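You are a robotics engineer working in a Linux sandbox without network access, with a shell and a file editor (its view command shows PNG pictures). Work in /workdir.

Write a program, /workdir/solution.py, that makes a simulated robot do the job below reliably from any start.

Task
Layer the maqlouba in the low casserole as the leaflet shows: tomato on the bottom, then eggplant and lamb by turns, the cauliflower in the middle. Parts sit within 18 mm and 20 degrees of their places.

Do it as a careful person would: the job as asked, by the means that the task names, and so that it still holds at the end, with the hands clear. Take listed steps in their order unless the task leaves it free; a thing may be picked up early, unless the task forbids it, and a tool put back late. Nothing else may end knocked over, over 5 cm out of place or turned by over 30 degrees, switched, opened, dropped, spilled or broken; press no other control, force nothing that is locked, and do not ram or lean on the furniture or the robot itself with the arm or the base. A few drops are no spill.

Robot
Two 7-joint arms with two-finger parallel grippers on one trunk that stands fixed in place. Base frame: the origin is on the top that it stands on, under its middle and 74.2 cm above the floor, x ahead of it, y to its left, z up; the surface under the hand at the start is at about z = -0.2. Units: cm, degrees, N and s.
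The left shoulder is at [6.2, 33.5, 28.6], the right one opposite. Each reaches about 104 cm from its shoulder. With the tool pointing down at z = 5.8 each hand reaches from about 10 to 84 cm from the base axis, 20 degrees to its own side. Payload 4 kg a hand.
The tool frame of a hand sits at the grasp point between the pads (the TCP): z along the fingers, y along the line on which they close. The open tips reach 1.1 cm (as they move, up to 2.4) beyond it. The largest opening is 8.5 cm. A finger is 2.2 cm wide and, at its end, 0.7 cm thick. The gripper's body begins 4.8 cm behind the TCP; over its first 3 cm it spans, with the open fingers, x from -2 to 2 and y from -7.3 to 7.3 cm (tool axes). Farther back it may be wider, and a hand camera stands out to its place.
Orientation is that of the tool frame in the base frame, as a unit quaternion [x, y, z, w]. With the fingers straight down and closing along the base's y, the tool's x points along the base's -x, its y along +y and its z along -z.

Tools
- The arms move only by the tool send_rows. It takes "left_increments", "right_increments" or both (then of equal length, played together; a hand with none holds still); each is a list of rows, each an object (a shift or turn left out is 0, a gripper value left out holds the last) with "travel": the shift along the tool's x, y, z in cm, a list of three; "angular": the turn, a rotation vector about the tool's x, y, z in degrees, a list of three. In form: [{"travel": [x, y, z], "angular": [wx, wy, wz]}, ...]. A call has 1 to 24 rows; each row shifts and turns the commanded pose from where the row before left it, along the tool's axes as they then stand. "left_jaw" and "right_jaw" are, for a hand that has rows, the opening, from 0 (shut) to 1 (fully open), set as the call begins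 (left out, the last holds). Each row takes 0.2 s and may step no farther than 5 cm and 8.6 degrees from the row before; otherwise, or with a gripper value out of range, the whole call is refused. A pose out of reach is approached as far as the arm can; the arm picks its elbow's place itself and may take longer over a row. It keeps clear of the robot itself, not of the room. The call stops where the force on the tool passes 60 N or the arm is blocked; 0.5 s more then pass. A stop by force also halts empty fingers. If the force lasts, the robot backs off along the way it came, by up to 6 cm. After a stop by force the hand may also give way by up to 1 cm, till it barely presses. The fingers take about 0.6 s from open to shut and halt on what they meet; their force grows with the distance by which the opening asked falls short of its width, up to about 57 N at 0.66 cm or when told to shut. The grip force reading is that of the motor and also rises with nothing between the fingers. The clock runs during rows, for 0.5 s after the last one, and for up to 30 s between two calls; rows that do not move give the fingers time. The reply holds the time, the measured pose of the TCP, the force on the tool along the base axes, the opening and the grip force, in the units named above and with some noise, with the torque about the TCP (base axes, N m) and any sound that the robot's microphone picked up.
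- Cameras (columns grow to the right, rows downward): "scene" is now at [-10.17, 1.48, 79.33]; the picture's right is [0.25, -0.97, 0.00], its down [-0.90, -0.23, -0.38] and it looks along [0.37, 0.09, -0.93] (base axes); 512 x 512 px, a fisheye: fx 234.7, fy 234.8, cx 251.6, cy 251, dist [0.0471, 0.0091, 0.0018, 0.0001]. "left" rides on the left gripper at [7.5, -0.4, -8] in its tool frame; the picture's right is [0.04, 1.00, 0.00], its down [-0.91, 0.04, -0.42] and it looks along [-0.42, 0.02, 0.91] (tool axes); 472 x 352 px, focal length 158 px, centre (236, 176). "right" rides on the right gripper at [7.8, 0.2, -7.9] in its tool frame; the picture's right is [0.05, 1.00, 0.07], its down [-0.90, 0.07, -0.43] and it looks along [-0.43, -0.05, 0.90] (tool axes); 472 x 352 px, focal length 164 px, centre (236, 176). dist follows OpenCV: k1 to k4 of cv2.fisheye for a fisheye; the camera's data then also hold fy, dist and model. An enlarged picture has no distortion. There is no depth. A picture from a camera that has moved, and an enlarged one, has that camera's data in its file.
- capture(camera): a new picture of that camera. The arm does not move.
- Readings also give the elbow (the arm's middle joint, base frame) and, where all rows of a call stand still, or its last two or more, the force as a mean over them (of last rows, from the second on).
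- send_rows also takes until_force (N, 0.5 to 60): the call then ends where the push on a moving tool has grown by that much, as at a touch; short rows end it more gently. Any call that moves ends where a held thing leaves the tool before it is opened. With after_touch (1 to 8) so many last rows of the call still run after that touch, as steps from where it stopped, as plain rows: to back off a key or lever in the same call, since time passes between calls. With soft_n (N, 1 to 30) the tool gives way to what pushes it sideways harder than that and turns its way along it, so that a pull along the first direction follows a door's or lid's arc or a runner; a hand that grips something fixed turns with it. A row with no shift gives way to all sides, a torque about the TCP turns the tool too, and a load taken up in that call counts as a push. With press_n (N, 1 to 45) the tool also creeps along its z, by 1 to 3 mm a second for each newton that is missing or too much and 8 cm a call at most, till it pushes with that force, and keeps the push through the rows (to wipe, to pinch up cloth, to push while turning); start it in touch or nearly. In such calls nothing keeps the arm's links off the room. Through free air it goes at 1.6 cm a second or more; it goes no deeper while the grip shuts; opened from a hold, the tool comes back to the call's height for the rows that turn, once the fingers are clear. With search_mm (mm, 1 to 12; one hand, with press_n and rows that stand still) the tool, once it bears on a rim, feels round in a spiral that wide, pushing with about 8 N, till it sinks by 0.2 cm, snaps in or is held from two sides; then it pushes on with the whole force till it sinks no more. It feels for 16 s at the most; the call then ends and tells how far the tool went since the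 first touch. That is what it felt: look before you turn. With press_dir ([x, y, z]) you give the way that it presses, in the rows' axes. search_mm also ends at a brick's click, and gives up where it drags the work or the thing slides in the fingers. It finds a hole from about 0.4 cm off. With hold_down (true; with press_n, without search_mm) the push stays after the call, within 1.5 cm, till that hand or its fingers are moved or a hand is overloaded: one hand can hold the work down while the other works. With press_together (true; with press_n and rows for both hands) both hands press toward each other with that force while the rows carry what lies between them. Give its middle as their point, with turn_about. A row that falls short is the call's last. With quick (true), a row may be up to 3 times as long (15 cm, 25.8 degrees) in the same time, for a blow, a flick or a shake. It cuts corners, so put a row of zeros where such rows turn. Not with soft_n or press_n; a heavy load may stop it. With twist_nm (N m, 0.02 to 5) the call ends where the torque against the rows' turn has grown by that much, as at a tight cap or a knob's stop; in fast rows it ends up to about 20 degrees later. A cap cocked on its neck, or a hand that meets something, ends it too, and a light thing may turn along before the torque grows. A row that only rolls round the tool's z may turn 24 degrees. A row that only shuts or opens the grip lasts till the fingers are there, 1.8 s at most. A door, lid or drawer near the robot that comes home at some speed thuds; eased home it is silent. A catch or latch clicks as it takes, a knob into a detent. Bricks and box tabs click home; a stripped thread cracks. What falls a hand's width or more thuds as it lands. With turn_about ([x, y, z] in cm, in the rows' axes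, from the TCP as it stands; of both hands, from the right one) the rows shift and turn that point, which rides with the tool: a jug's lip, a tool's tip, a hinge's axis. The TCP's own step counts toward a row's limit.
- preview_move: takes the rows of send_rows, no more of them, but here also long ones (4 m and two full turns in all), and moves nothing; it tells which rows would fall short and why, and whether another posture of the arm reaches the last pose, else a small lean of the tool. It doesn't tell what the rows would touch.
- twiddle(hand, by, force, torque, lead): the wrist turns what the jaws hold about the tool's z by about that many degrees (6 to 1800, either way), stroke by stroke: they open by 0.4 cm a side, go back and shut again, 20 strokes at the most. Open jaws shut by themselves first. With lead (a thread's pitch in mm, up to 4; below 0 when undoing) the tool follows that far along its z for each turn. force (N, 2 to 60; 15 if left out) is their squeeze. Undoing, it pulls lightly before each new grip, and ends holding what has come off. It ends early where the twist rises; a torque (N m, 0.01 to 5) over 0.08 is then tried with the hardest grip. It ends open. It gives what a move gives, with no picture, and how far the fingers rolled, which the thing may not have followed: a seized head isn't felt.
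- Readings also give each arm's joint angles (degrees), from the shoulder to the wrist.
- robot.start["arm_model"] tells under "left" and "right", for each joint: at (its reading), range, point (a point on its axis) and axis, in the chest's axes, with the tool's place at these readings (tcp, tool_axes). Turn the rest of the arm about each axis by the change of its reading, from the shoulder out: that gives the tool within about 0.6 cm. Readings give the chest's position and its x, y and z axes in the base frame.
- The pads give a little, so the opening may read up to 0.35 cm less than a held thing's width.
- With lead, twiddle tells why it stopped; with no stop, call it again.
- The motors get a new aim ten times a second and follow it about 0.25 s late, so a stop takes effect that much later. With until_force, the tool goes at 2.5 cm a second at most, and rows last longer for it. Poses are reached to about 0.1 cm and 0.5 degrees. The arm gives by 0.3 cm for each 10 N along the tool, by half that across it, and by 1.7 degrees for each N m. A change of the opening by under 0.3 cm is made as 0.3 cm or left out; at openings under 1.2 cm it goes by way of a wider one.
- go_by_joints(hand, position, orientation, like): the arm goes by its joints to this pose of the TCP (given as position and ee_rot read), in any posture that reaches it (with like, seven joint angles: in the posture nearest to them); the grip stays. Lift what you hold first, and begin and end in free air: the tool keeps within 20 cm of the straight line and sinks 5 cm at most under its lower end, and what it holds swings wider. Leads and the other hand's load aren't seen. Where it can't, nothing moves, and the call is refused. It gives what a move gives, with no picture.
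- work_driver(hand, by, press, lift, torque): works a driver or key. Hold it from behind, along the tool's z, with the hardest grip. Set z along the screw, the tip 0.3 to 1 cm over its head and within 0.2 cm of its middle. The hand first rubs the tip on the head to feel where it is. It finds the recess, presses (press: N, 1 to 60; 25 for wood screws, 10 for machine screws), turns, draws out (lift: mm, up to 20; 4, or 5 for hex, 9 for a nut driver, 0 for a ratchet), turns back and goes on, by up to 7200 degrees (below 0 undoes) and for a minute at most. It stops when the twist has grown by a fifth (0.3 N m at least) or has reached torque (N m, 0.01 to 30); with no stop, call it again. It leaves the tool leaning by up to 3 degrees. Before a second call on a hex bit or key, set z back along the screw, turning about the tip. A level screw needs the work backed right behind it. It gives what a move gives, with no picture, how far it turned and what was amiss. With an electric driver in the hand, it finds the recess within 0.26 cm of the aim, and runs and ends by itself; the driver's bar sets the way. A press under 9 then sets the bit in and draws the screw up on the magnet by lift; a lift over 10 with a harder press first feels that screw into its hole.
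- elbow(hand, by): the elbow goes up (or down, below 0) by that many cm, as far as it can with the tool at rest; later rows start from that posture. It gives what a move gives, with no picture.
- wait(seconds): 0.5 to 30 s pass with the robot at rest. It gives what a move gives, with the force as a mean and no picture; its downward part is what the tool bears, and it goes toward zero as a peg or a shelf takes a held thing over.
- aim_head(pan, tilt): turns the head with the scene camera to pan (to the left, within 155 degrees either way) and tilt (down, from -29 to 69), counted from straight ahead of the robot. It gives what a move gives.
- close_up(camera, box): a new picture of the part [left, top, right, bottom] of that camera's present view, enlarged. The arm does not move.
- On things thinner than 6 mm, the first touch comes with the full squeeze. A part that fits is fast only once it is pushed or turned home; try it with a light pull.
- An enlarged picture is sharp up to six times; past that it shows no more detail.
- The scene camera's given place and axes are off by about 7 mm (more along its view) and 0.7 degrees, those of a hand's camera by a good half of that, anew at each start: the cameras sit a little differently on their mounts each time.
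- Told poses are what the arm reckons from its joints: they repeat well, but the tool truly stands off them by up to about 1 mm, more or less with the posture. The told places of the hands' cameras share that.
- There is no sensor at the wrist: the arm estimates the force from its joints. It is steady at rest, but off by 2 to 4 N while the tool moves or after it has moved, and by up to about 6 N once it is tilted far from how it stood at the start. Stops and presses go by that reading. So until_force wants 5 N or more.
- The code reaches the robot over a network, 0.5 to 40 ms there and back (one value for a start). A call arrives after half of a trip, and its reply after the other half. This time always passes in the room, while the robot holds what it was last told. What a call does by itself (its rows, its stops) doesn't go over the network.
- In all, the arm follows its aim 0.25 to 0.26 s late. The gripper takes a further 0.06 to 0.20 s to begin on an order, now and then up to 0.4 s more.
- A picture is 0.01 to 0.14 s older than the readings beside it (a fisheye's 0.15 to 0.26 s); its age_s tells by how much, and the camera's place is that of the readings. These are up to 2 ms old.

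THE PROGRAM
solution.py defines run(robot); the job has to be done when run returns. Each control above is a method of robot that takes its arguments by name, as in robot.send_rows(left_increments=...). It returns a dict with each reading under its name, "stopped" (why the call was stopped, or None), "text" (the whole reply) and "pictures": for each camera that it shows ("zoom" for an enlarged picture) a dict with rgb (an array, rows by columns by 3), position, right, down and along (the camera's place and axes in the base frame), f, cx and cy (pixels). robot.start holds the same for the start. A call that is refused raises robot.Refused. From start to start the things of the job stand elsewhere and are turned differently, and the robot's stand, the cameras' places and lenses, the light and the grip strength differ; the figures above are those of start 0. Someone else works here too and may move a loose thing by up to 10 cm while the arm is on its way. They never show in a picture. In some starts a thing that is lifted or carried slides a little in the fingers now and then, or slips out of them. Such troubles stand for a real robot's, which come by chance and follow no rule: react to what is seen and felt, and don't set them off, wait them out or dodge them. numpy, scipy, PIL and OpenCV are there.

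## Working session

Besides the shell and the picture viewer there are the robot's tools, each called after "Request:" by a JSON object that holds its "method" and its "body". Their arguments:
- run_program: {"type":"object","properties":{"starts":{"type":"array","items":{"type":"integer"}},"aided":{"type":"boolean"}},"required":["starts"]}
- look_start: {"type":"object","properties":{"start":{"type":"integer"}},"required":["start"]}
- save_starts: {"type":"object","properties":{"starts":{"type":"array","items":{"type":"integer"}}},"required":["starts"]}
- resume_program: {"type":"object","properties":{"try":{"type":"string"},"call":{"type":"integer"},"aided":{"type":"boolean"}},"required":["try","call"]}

Start 0 reads:
time: 0.0
left_position: [45.2, 8.37, 25.17]
left_ee_rot: [0.0, 1.0, 0.0, 0.0]
left_wrist_force: [0.0, 0.0, 0.0]
left_wrist_torque: [0.0, 0.0, 0.0]
left_gripper_width: 8.53
left_finger_force: 0.1
left_joint angles: [16.3, 25.7, -23.7, 86.3, 10.7, 70.3, 138.5]
left_elbow: [23.5, 28.52, 66.61]
right_position: [45.32, -29.99, 25.23]
right_ee_rot: [0.0, 1.0, 0.0, 0.0]
right_wrist_force: [0.0, 0.0, 0.0]
right_wrist_torque: [0.0, 0.0, 0.0]
right_gripper_width: 8.53
right_finger_force: 0.0
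right_joint angles: [-45.0, 39.8, -83.8, 98.0, 40.2, 79.8, 134.5]
right_elbow: [23.9, -52.5, 61.31]
chest position: [0.01, 0.02, 28.59]
chest axes: [[1.0, -0.0002, 0.0], [0.0002, 1.0, 0.0], [0.0, 0.0, 1.0]]
head pan, tilt: [14.3, 67.9]
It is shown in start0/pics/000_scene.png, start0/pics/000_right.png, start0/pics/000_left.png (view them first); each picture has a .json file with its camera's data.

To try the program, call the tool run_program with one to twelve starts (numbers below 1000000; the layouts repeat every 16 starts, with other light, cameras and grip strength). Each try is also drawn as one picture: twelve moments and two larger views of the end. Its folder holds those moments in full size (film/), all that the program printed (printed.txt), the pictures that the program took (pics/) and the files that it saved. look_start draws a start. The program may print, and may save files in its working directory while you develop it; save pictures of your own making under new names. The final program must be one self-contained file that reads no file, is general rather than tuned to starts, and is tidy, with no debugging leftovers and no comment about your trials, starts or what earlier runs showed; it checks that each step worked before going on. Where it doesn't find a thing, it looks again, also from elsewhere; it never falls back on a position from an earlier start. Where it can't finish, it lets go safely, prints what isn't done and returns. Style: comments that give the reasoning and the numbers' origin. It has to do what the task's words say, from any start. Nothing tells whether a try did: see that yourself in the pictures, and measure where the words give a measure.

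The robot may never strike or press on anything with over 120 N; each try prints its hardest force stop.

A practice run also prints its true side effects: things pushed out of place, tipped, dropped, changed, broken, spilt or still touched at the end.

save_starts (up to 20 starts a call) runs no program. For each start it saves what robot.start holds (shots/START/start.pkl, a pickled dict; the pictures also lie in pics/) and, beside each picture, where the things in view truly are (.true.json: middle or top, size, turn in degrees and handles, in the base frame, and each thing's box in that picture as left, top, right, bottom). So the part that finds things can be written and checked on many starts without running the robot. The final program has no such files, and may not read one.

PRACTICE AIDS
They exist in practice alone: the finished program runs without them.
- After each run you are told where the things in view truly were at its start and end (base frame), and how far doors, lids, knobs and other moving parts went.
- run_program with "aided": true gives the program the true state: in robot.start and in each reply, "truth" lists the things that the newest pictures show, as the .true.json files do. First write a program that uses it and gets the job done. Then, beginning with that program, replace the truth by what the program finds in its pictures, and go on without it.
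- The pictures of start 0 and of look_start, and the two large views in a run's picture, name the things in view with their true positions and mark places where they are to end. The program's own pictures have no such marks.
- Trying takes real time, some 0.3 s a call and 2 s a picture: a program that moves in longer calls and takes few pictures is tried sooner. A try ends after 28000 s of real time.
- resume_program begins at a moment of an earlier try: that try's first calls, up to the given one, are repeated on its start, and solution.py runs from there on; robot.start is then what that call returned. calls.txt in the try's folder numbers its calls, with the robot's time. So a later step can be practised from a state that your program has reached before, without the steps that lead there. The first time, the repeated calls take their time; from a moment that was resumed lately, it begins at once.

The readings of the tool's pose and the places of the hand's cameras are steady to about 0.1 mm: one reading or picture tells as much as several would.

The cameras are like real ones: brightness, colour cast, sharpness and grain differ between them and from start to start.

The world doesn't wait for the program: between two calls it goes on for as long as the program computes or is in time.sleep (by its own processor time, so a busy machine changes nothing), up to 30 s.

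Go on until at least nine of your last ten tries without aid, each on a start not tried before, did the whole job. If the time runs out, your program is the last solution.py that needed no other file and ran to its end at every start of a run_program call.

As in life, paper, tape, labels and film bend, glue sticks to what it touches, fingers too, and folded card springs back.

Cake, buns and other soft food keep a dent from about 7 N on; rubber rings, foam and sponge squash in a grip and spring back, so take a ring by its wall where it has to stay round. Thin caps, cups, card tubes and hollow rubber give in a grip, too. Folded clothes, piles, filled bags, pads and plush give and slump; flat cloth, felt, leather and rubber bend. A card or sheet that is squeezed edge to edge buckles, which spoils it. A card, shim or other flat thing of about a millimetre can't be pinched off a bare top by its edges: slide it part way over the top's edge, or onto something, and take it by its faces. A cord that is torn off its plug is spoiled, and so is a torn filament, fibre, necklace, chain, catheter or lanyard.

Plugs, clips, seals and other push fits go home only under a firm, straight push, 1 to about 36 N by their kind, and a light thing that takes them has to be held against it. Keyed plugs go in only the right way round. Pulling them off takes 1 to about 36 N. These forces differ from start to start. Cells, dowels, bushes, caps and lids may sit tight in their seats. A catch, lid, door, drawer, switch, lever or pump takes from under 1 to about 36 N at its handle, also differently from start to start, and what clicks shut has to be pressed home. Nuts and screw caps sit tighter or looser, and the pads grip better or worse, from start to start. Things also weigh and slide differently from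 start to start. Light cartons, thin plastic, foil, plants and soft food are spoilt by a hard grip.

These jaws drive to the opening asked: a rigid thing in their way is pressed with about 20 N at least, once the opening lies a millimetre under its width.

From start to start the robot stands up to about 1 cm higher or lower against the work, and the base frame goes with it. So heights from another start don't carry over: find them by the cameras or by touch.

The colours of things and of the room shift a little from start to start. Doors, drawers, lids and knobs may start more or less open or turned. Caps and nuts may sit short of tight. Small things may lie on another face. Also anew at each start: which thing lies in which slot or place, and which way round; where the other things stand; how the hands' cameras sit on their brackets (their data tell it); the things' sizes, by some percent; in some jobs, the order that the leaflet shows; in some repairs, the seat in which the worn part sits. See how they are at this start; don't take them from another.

```bash
cd /workdir; ls -laR . | head -50; cat start0/pics/*.json; nproc; python3 -c "import cv2, scipy, numpy; print(cv2.__version__, scipy.__version__, numpy.__version__)"
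```

```text
.:
total 16
drwxr-xr-x  4 agent agent 4096 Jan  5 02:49 .
drwxr-xr-x 22 root  root  4096 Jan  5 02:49 ..
drwxr-xr-x  2 agent agent 4096 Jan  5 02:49 pics
drwxr-xr-x  3 agent agent 4096 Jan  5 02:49 start0

./pics:
total 8
drwxr-xr-x 2 agent agent 4096 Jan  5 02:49 .
drwxr-xr-x 4 agent agent 4096 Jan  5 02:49 ..

./start0:
total 12
drwxr-xr-x 3 agent agent 4096 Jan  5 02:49 .
drwxr-xr-x 4 agent agent 4096 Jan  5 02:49 ..
drwxr-xr-x 2 agent agent 4096 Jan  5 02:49 pics

./start0/pics:
total 872
drwxr-xr-x 2 agent agent   4096 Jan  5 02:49 .
drwxr-xr-x 3 agent agent   4096 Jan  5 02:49 ..
-rw-r--r-- 1 agent agent    192 Jan  1  1970 000_left.json
-rw-r--r-- 1 agent agent 275260 Jan  1  1970 000_left.png
-rw-r--r-- 1 agent agent    196 Jan  1  1970 000_right.json
-rw-r--r-- 1 agent agent 228737 Jan  1  1970 000_right.png
-rw-r--r-- 1 agent agent    269 Jan  1  1970 000_scene.json
-rw-r--r-- 1 agent agent 362414 Jan  1  1970 000_scene.png
{"position": [37.65, 7.91, 33.17], "right": [-0.0449, 0.999, -0.0008], "down": [0.9074, 0.0411, 0.4184], "along": [0.418, 0.018, -0.9083], "f": 157.9, "cx": 236.0, "cy": 176.0, "age_s": 0.078}{"position": [37.53, -29.76, 33.06], "right": [-0.0465, 0.996, -0.0763], "down": [0.9015, 0.0747, 0.4264], "along": [0.4304, -0.049, -0.9014], "f": 163.9, "cx": 236.0, "cy": 176.0, "age_s": 0.093}{"position": [-10.17, 1.48, 79.33], "right": [0.2463, -0.9692, 0.0], "down": [-0.8977, -0.2281, -0.377], "along": [0.3654, 0.0929, -0.9262], "f": 234.7, "cx": 251.6, "cy": 251.0, "fy": 234.8, "dist": [0.0471, 0.0091, 0.0018, 0.0001], "model": "fisheye", "age_s": 0.166}2
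4.12.0 1.16.1 2.3.5
```

View /workdir/start0/pics/000_scene.png

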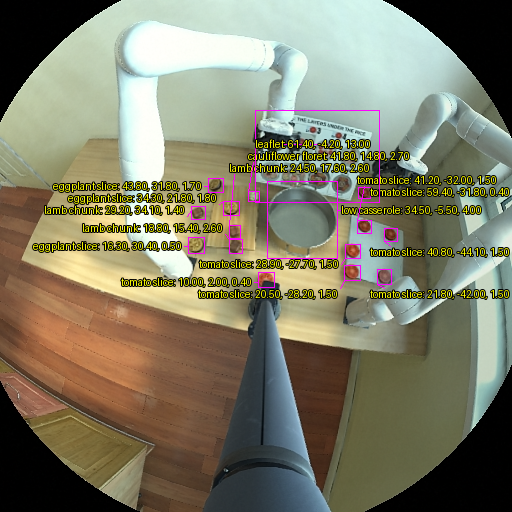

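View /workdir/start0/pics/000_right.png

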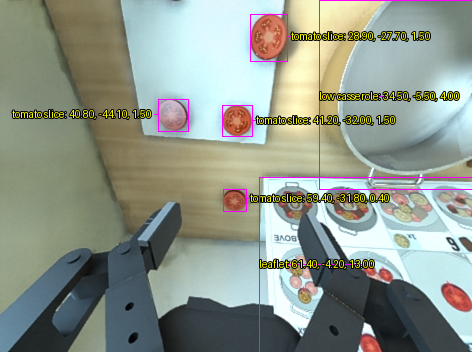

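View /workdir/start0/pics/000_left.png

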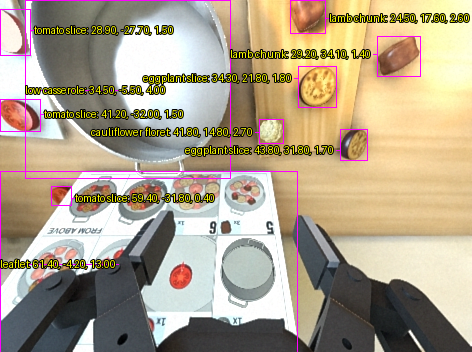

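Request:
{"method": "save_starts", "body": {"starts": [0,1,2,3,4,5,6,7,8,9,10,11,12,13,14,15]}}

```text
shots/0: start.pkl, pics/000_scene.true.json, pics/000_right.true.json, pics/000_left.true.json
shots/1: start.pkl, pics/000_scene.true.json, pics/000_right.true.json, pics/000_left.true.json
shots/2: start.pkl, pics/000_scene.true.json, pics/000_right.true.json, pics/000_left.true.json
shots/3: start.pkl, pics/000_scene.true.json, pics/000_right.true.json, pics/000_left.true.json
shots/4: start.pkl, pics/000_scene.true.json, pics/000_right.true.json, pics/000_left.true.json
shots/5: start.pkl, pics/000_scene.true.json, pics/000_right.true.json, pics/000_left.true.json
shots/6: start.pkl, pics/000_scene.true.json, pics/000_right.true.json, pics/000_left.true.json
shots/7: start.pkl, pics/000_scene.true.json, pics/000_right.true.json, pics/000_left.true.json
shots/8: start.pkl, pics/000_scene.true.json, pics/000_right.true.json, pics/000_left.true.json
shots/9: start.pkl, pics/000_scene.true.json, pics/000_right.true.json, pics/000_left.true.json
shots/10: start.pkl, pics/000_scene.true.json, pics/000_right.true.json, pics/000_left.true.json
shots/11: start.pkl, pics/000_scene.true.json, pics/000_right.true.json, pics/000_left.true.json
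shots/12: start.pkl, pics/000_scene.true.json, pics/000_right.true.json, pics/000_left.true.json
shots/13: start.pkl, pics/000_scene.true.json, pics/000_right.true.json, pics/000_left.true.json
shots/14: start.pkl, pics/000_scene.true.json, pics/000_right.true.json, pics/000_left.true.json
shots/15: start.pkl, pics/000_scene.true.json, pics/000_right.true.json, pics/000_left.true.json
```

```bash
cd /workdir; ls -R shots | head -40; cat shots/0/pics/*scene*.true.json; python3 -c "
import pickle
d=pickle.load(open('shots/0/start.pkl','rb'))
for k,v in d.items():
    if k!='pictures': print(k, v)
for k,v in d['pictures'].items(): print(k,{a:b for a,b in v.items() if a!='rgb'})
"
```

```text
shots:
0
1
10
11
12
13
14
15
2
3
4
5
6
7
8
9

shots/0:
pics
start.pkl

shots/0/pics:
000_left.json
000_left.png
000_left.true.json
000_right.json
000_right.png
000_right.true.json
000_scene.json
000_scene.png
000_scene.true.json

shots/1:
pics
start.pkl

shots/1/pics:
000_left.json
000_left.png
{"time_s": 0.0, "things": [{"name": "low casserole", "centre": [34.5, -5.5, 4.0], "size": [24.7, 31.7, 8.4], "yaw": -87.0, "tilt": 0, "foot_top_z": [-0.2, 8.2], "box": [267, 181, 337, 258]}, {"name": "tomato slice", "centre": [59.4, -31.8, 0.4], "size": [5.5, 5.5, 1.2], "yaw": -49.0, "tilt": 0, "foot_top_z": [-0.2, 1.0], "box": [358, 187, 370, 198]}, {"name": "tomato slice", "centre": [21.8, -42.0, 1.5], "size": [5.5, 5.5, 1.2], "yaw": 49.0, "tilt": 0, "foot_top_z": [0.9, 2.1], "box": [377, 269, 391, 284]}, {"name": "tomato slice", "centre": [40.8, -44.1, 1.5], "size": [5.5, 5.5, 1.2], "yaw": -97.0, "tilt": 0, "foot_top_z": [0.9, 2.1], "box": [384, 228, 397, 241]}, {"name": "tomato slice", "centre": [10.0, 2.0, 0.4], "size": [5.5, 5.5, 1.2], "yaw": -76.0, "tilt": 0, "foot_top_z": [-0.2, 1.0], "box":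 [258, 272, 274, 287]}, {"name": "tomato slice", "centre": [28.9, -27.7, 1.5], "size": [5.5, 5.5, 1.2], "yaw": 124.0, "tilt": 0, "foot_top_z": [0.9, 2.1], "box": [345, 244, 360, 258]}, {"name": "tomato slice", "centre": [41.2, -32.0, 1.5], "size": [5.5, 5.5, 1.2], "yaw": 76.0, "tilt": 0, "foot_top_z": [0.9, 2.1], "box": [357, 220, 371, 233]}, {"name": "tomato slice", "centre": [20.5, -28.2, 1.5], "size": [5.5, 5.5, 1.2], "yaw": -12.0, "tilt": 0, "foot_top_z": [0.9, 2.1], "box": [344, 265, 360, 280]}, {"name": "eggplant slice", "centre": [16.3, 30.4, 0.5], "size": [5.9, 5.9, 1.5], "yaw": 168.0, "tilt": 0, "foot_top_z": [-0.2, 1.3], "box": [188, 237, 204, 253]}, {"name": "lamb chunk", "centre": [18.8, 15.4, 2.6], "size": [4.9, 3.9, 3.2], "yaw": -10.0, "tilt": 0, "foot_top_z": [1.0, 4.2], "box": [229, 239, 242, 253]}, {"name": "eggplant slice", "centre": [34.3, 21.8, 1.8], "size": [5.9, 5.9, 1.5], "yaw": -114.0, "tilt": 0, "foot_top_z": [1.0, 2.6], "box": [223, 201, 239, 215]}, {"name": "lamb chunk", "centre": [24.5, 17.6, 2.6], "size": [4.9, 3.9, 3.2], "yaw": -149.0, "tilt": 0, "foot_top_z": [1.0, 4.2], "box": [229, 225, 240, 238]}, {"name": "eggplant slice", "centre": [43.8, 31.8, 1.7], "size": [5.9, 5.9, 1.5], "yaw": -156.0, "tilt": 25, "foot_top_z": [-0.5, 4.0], "box": [208, 178, 223, 192]}, {"name": "lamb chunk", "centre": [29.2, 34.1, 1.4], "size": [4.9, 3.9, 3.2], "yaw": -47.0, "tilt": 0, "foot_top_z": [-0.2, 3.0], "box": [191, 206, 205, 219]}, {"name": "cauliflower floret", "centre": [41.8, 14.8, 2.7], "size": [4.3, 4.3, 3.3], "yaw": 30.0, "tilt": 0, "foot_top_z": [1.0, 4.4], "box": [248, 191, 259, 201]}, {"name": "leaflet", "centre": [61.4, -4.2, 13.0], "size": [42.0, 19.3, 26.5], "yaw": -87.0, "tilt": 0, "foot_top_z": [-0.2, 26.3], "box": [255, 110, 379, 202]}]}stopped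 None
text time: 0.0
left_position: [45.2, 8.37, 25.17]
left_ee_rot: [0.0, 1.0, 0.0, 0.0]
left_wrist_force: [0.0, 0.0, 0.0]
left_wrist_torque: [0.0, 0.0, 0.0]
left_gripper_width: 8.53
left_finger_force: 0.1
left_joint angles: [16.3, 25.7, -23.7, 86.3, 10.7, 70.3, 138.5]
left_elbow: [23.5, 28.52, 66.61]
right_position: [45.32, -29.99, 25.23]
right_ee_rot: [0.0, 1.0, 0.0, 0.0]
right_wrist_force: [0.0, 0.0, 0.0]
right_wrist_torque: [0.0, 0.0, 0.0]
right_gripper_width: 8.53
right_finger_force: 0.0
right_joint angles: [-45.0, 39.8, -83.8, 98.0, 40.2, 79.8, 134.5]
right_elbow: [23.9, -52.5, 61.31]
chest position: [0.01, 0.02, 28.59]
chest axes: [[1.0, -0.0002, 0.0], [0.0002, 1.0, 0.0], [0.0, 0.0, 1.0]]
head pan, tilt: [14.3, 67.9]
time 0.0
left_position [45.2, 8.37, 25.17]
left_ee_rot [0.0, 1.0, 0.0, 0.0]
left_wrist_force [0.0, 0.0, 0.0]
left_wrist_torque [0.0, 0.0, 0.0]
left_gripper_width 8.53
left_finger_force 0.1
left_joint angles [16.3, 25.7, -23.7, 86.3, 10.7, 70.3, 138.5]
left_elbow [23.5, 28.52, 66.61]
right_position [45.32, -29.99, 25.23]
right_ee_rot [0.0, 1.0, 0.0, 0.0]
right_wrist_force [0.0, 0.0, 0.0]
right_wrist_torque [0.0, 0.0, 0.0]
right_gripper_width 8.53
right_finger_force 0.0
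right_joint angles [-45.0, 39.8, -83.8, 98.0, 40.2, 79.8, 134.5]
right_elbow [23.9, -52.5, 61.31]
chest position [0.01, 0.02, 28.59]
chest axes [[1.0, -0.0002, 0.0], [0.0002, 1.0, 0.0], [0.0, 0.0, 1.0]]
head pan, tilt [14.3, 67.9]
arm_model {'left': {'at': [16.28, 25.68, -23.69, 86.29, 10.66, 70.26, 138.52], 'range': [[-175.0, 175.0], [-126.0, 126.0], [-175.0, 175.0], [2.0, 145.0], [-175.0, 175.0], [-117.0, 117.0], [-175.0, 175.0]], 'point': [[6.0, 33.0, -12.83], [6.15, 33.52, 0.0], [15.08, 31.57, 18.96], [23.45, 28.52, 38.03], [37.76, 15.03, 31.11], [45.21, 8.41, 27.53], [45.2, 8.39, 10.78]], 'axis': [[0.0, 0.0, -1.0], [0.2804, 0.9599, 0.0], [0.416, -0.1215, 0.9012], [0.6044, 0.7775, -0.1741], [0.705, -0.6237, -0.3377], [0.6626, 0.749, -0.0001], [0.0, -0.0001, -1.0]], 'slides': [False, False, False, False, False, False, False], 'tcp': [45.2, 8.39, -3.42], 'tool_axes': [[-1.0, 0.0003, 0.0], [0.0003, 1.0, -0.0001], [0.0, -0.0001, -1.0]]}, 'right': {'at': [-44.99, 39.77, -83.78, 98.05, 40.25, 79.8, 134.54], 'range': [[-175.0, 175.0], [-126.0, 126.0], [-175.0, 175.0], [2.0, 145.0], [-175.0, 175.0], [-117.0, 117.0], [-175.0, 175.0]], 'point': [[6.0, -33.0, -12.83], [5.62, -33.38, 0.0], [14.69, -43.34, 16.17], [23.91, -52.46, 32.75], [38.01, -37.46, 29.48], [45.32, -30.02, 27.62], [45.32, -30.0, 10.87]], 'axis': [[0.0, 0.0, 1.0], [0.7069, 0.7073, 0.0], [-0.4524, 0.4522, -0.7687], [-0.4639, 0.6168, 0.6359], [-0.6908, -0.7012, 0.1762], [-0.7124, 0.7018, -0.0001], [-0.0006, -0.0005, 1.0]], 'slides': [False, False, False, False, False, False, False], 'tcp': [45.32, -29.99, -3.33], 'tool_axes': [[-1.0, 0.0005, -0.0006], [0.0005, 1.0, 0.0005], [0.0006, 0.0005, -1.0]]}}
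scene {'position': array([-10.17,   1.48,  79.33]), 'right': array([ 0.2463, -0.9692,  0.    ]), 'down': array([-0.8977, -0.2281, -0.377 ]), 'along': array([ 0.3654,  0.0929, -0.9262]), 'f': 234.7, 'cx': 251.6, 'cy': 251.0, 'fy': 234.8, 'dist': array([0.0471, 0.0091, 0.0018, 0.0001]), 'model': 'fisheye', 'age_s': 0.166}
right {'position': array([ 37.53, -29.76,  33.06]), 'right': array([-0.0465,  0.996 , -0.0763]), 'down': array([0.9015, 0.0747, 0.4264]), 'along': array([ 0.4304, -0.049 , -0.9014]), 'f': 163.9, 'cx': 236.0, 'cy': 176.0, 'age_s': 0.093}
left {'position': array([37.65,  7.91, 33.17]), 'right': array([-4.49e-02,  9.99e-01, -8.00e-04]), 'down': array([0.9074, 0.0411, 0.4184]), 'along': array([ 0.418 ,  0.018 , -0.9083]), 'f': 157.9, 'cx': 236.0, 'cy': 176.0, 'age_s': 0.078}
```

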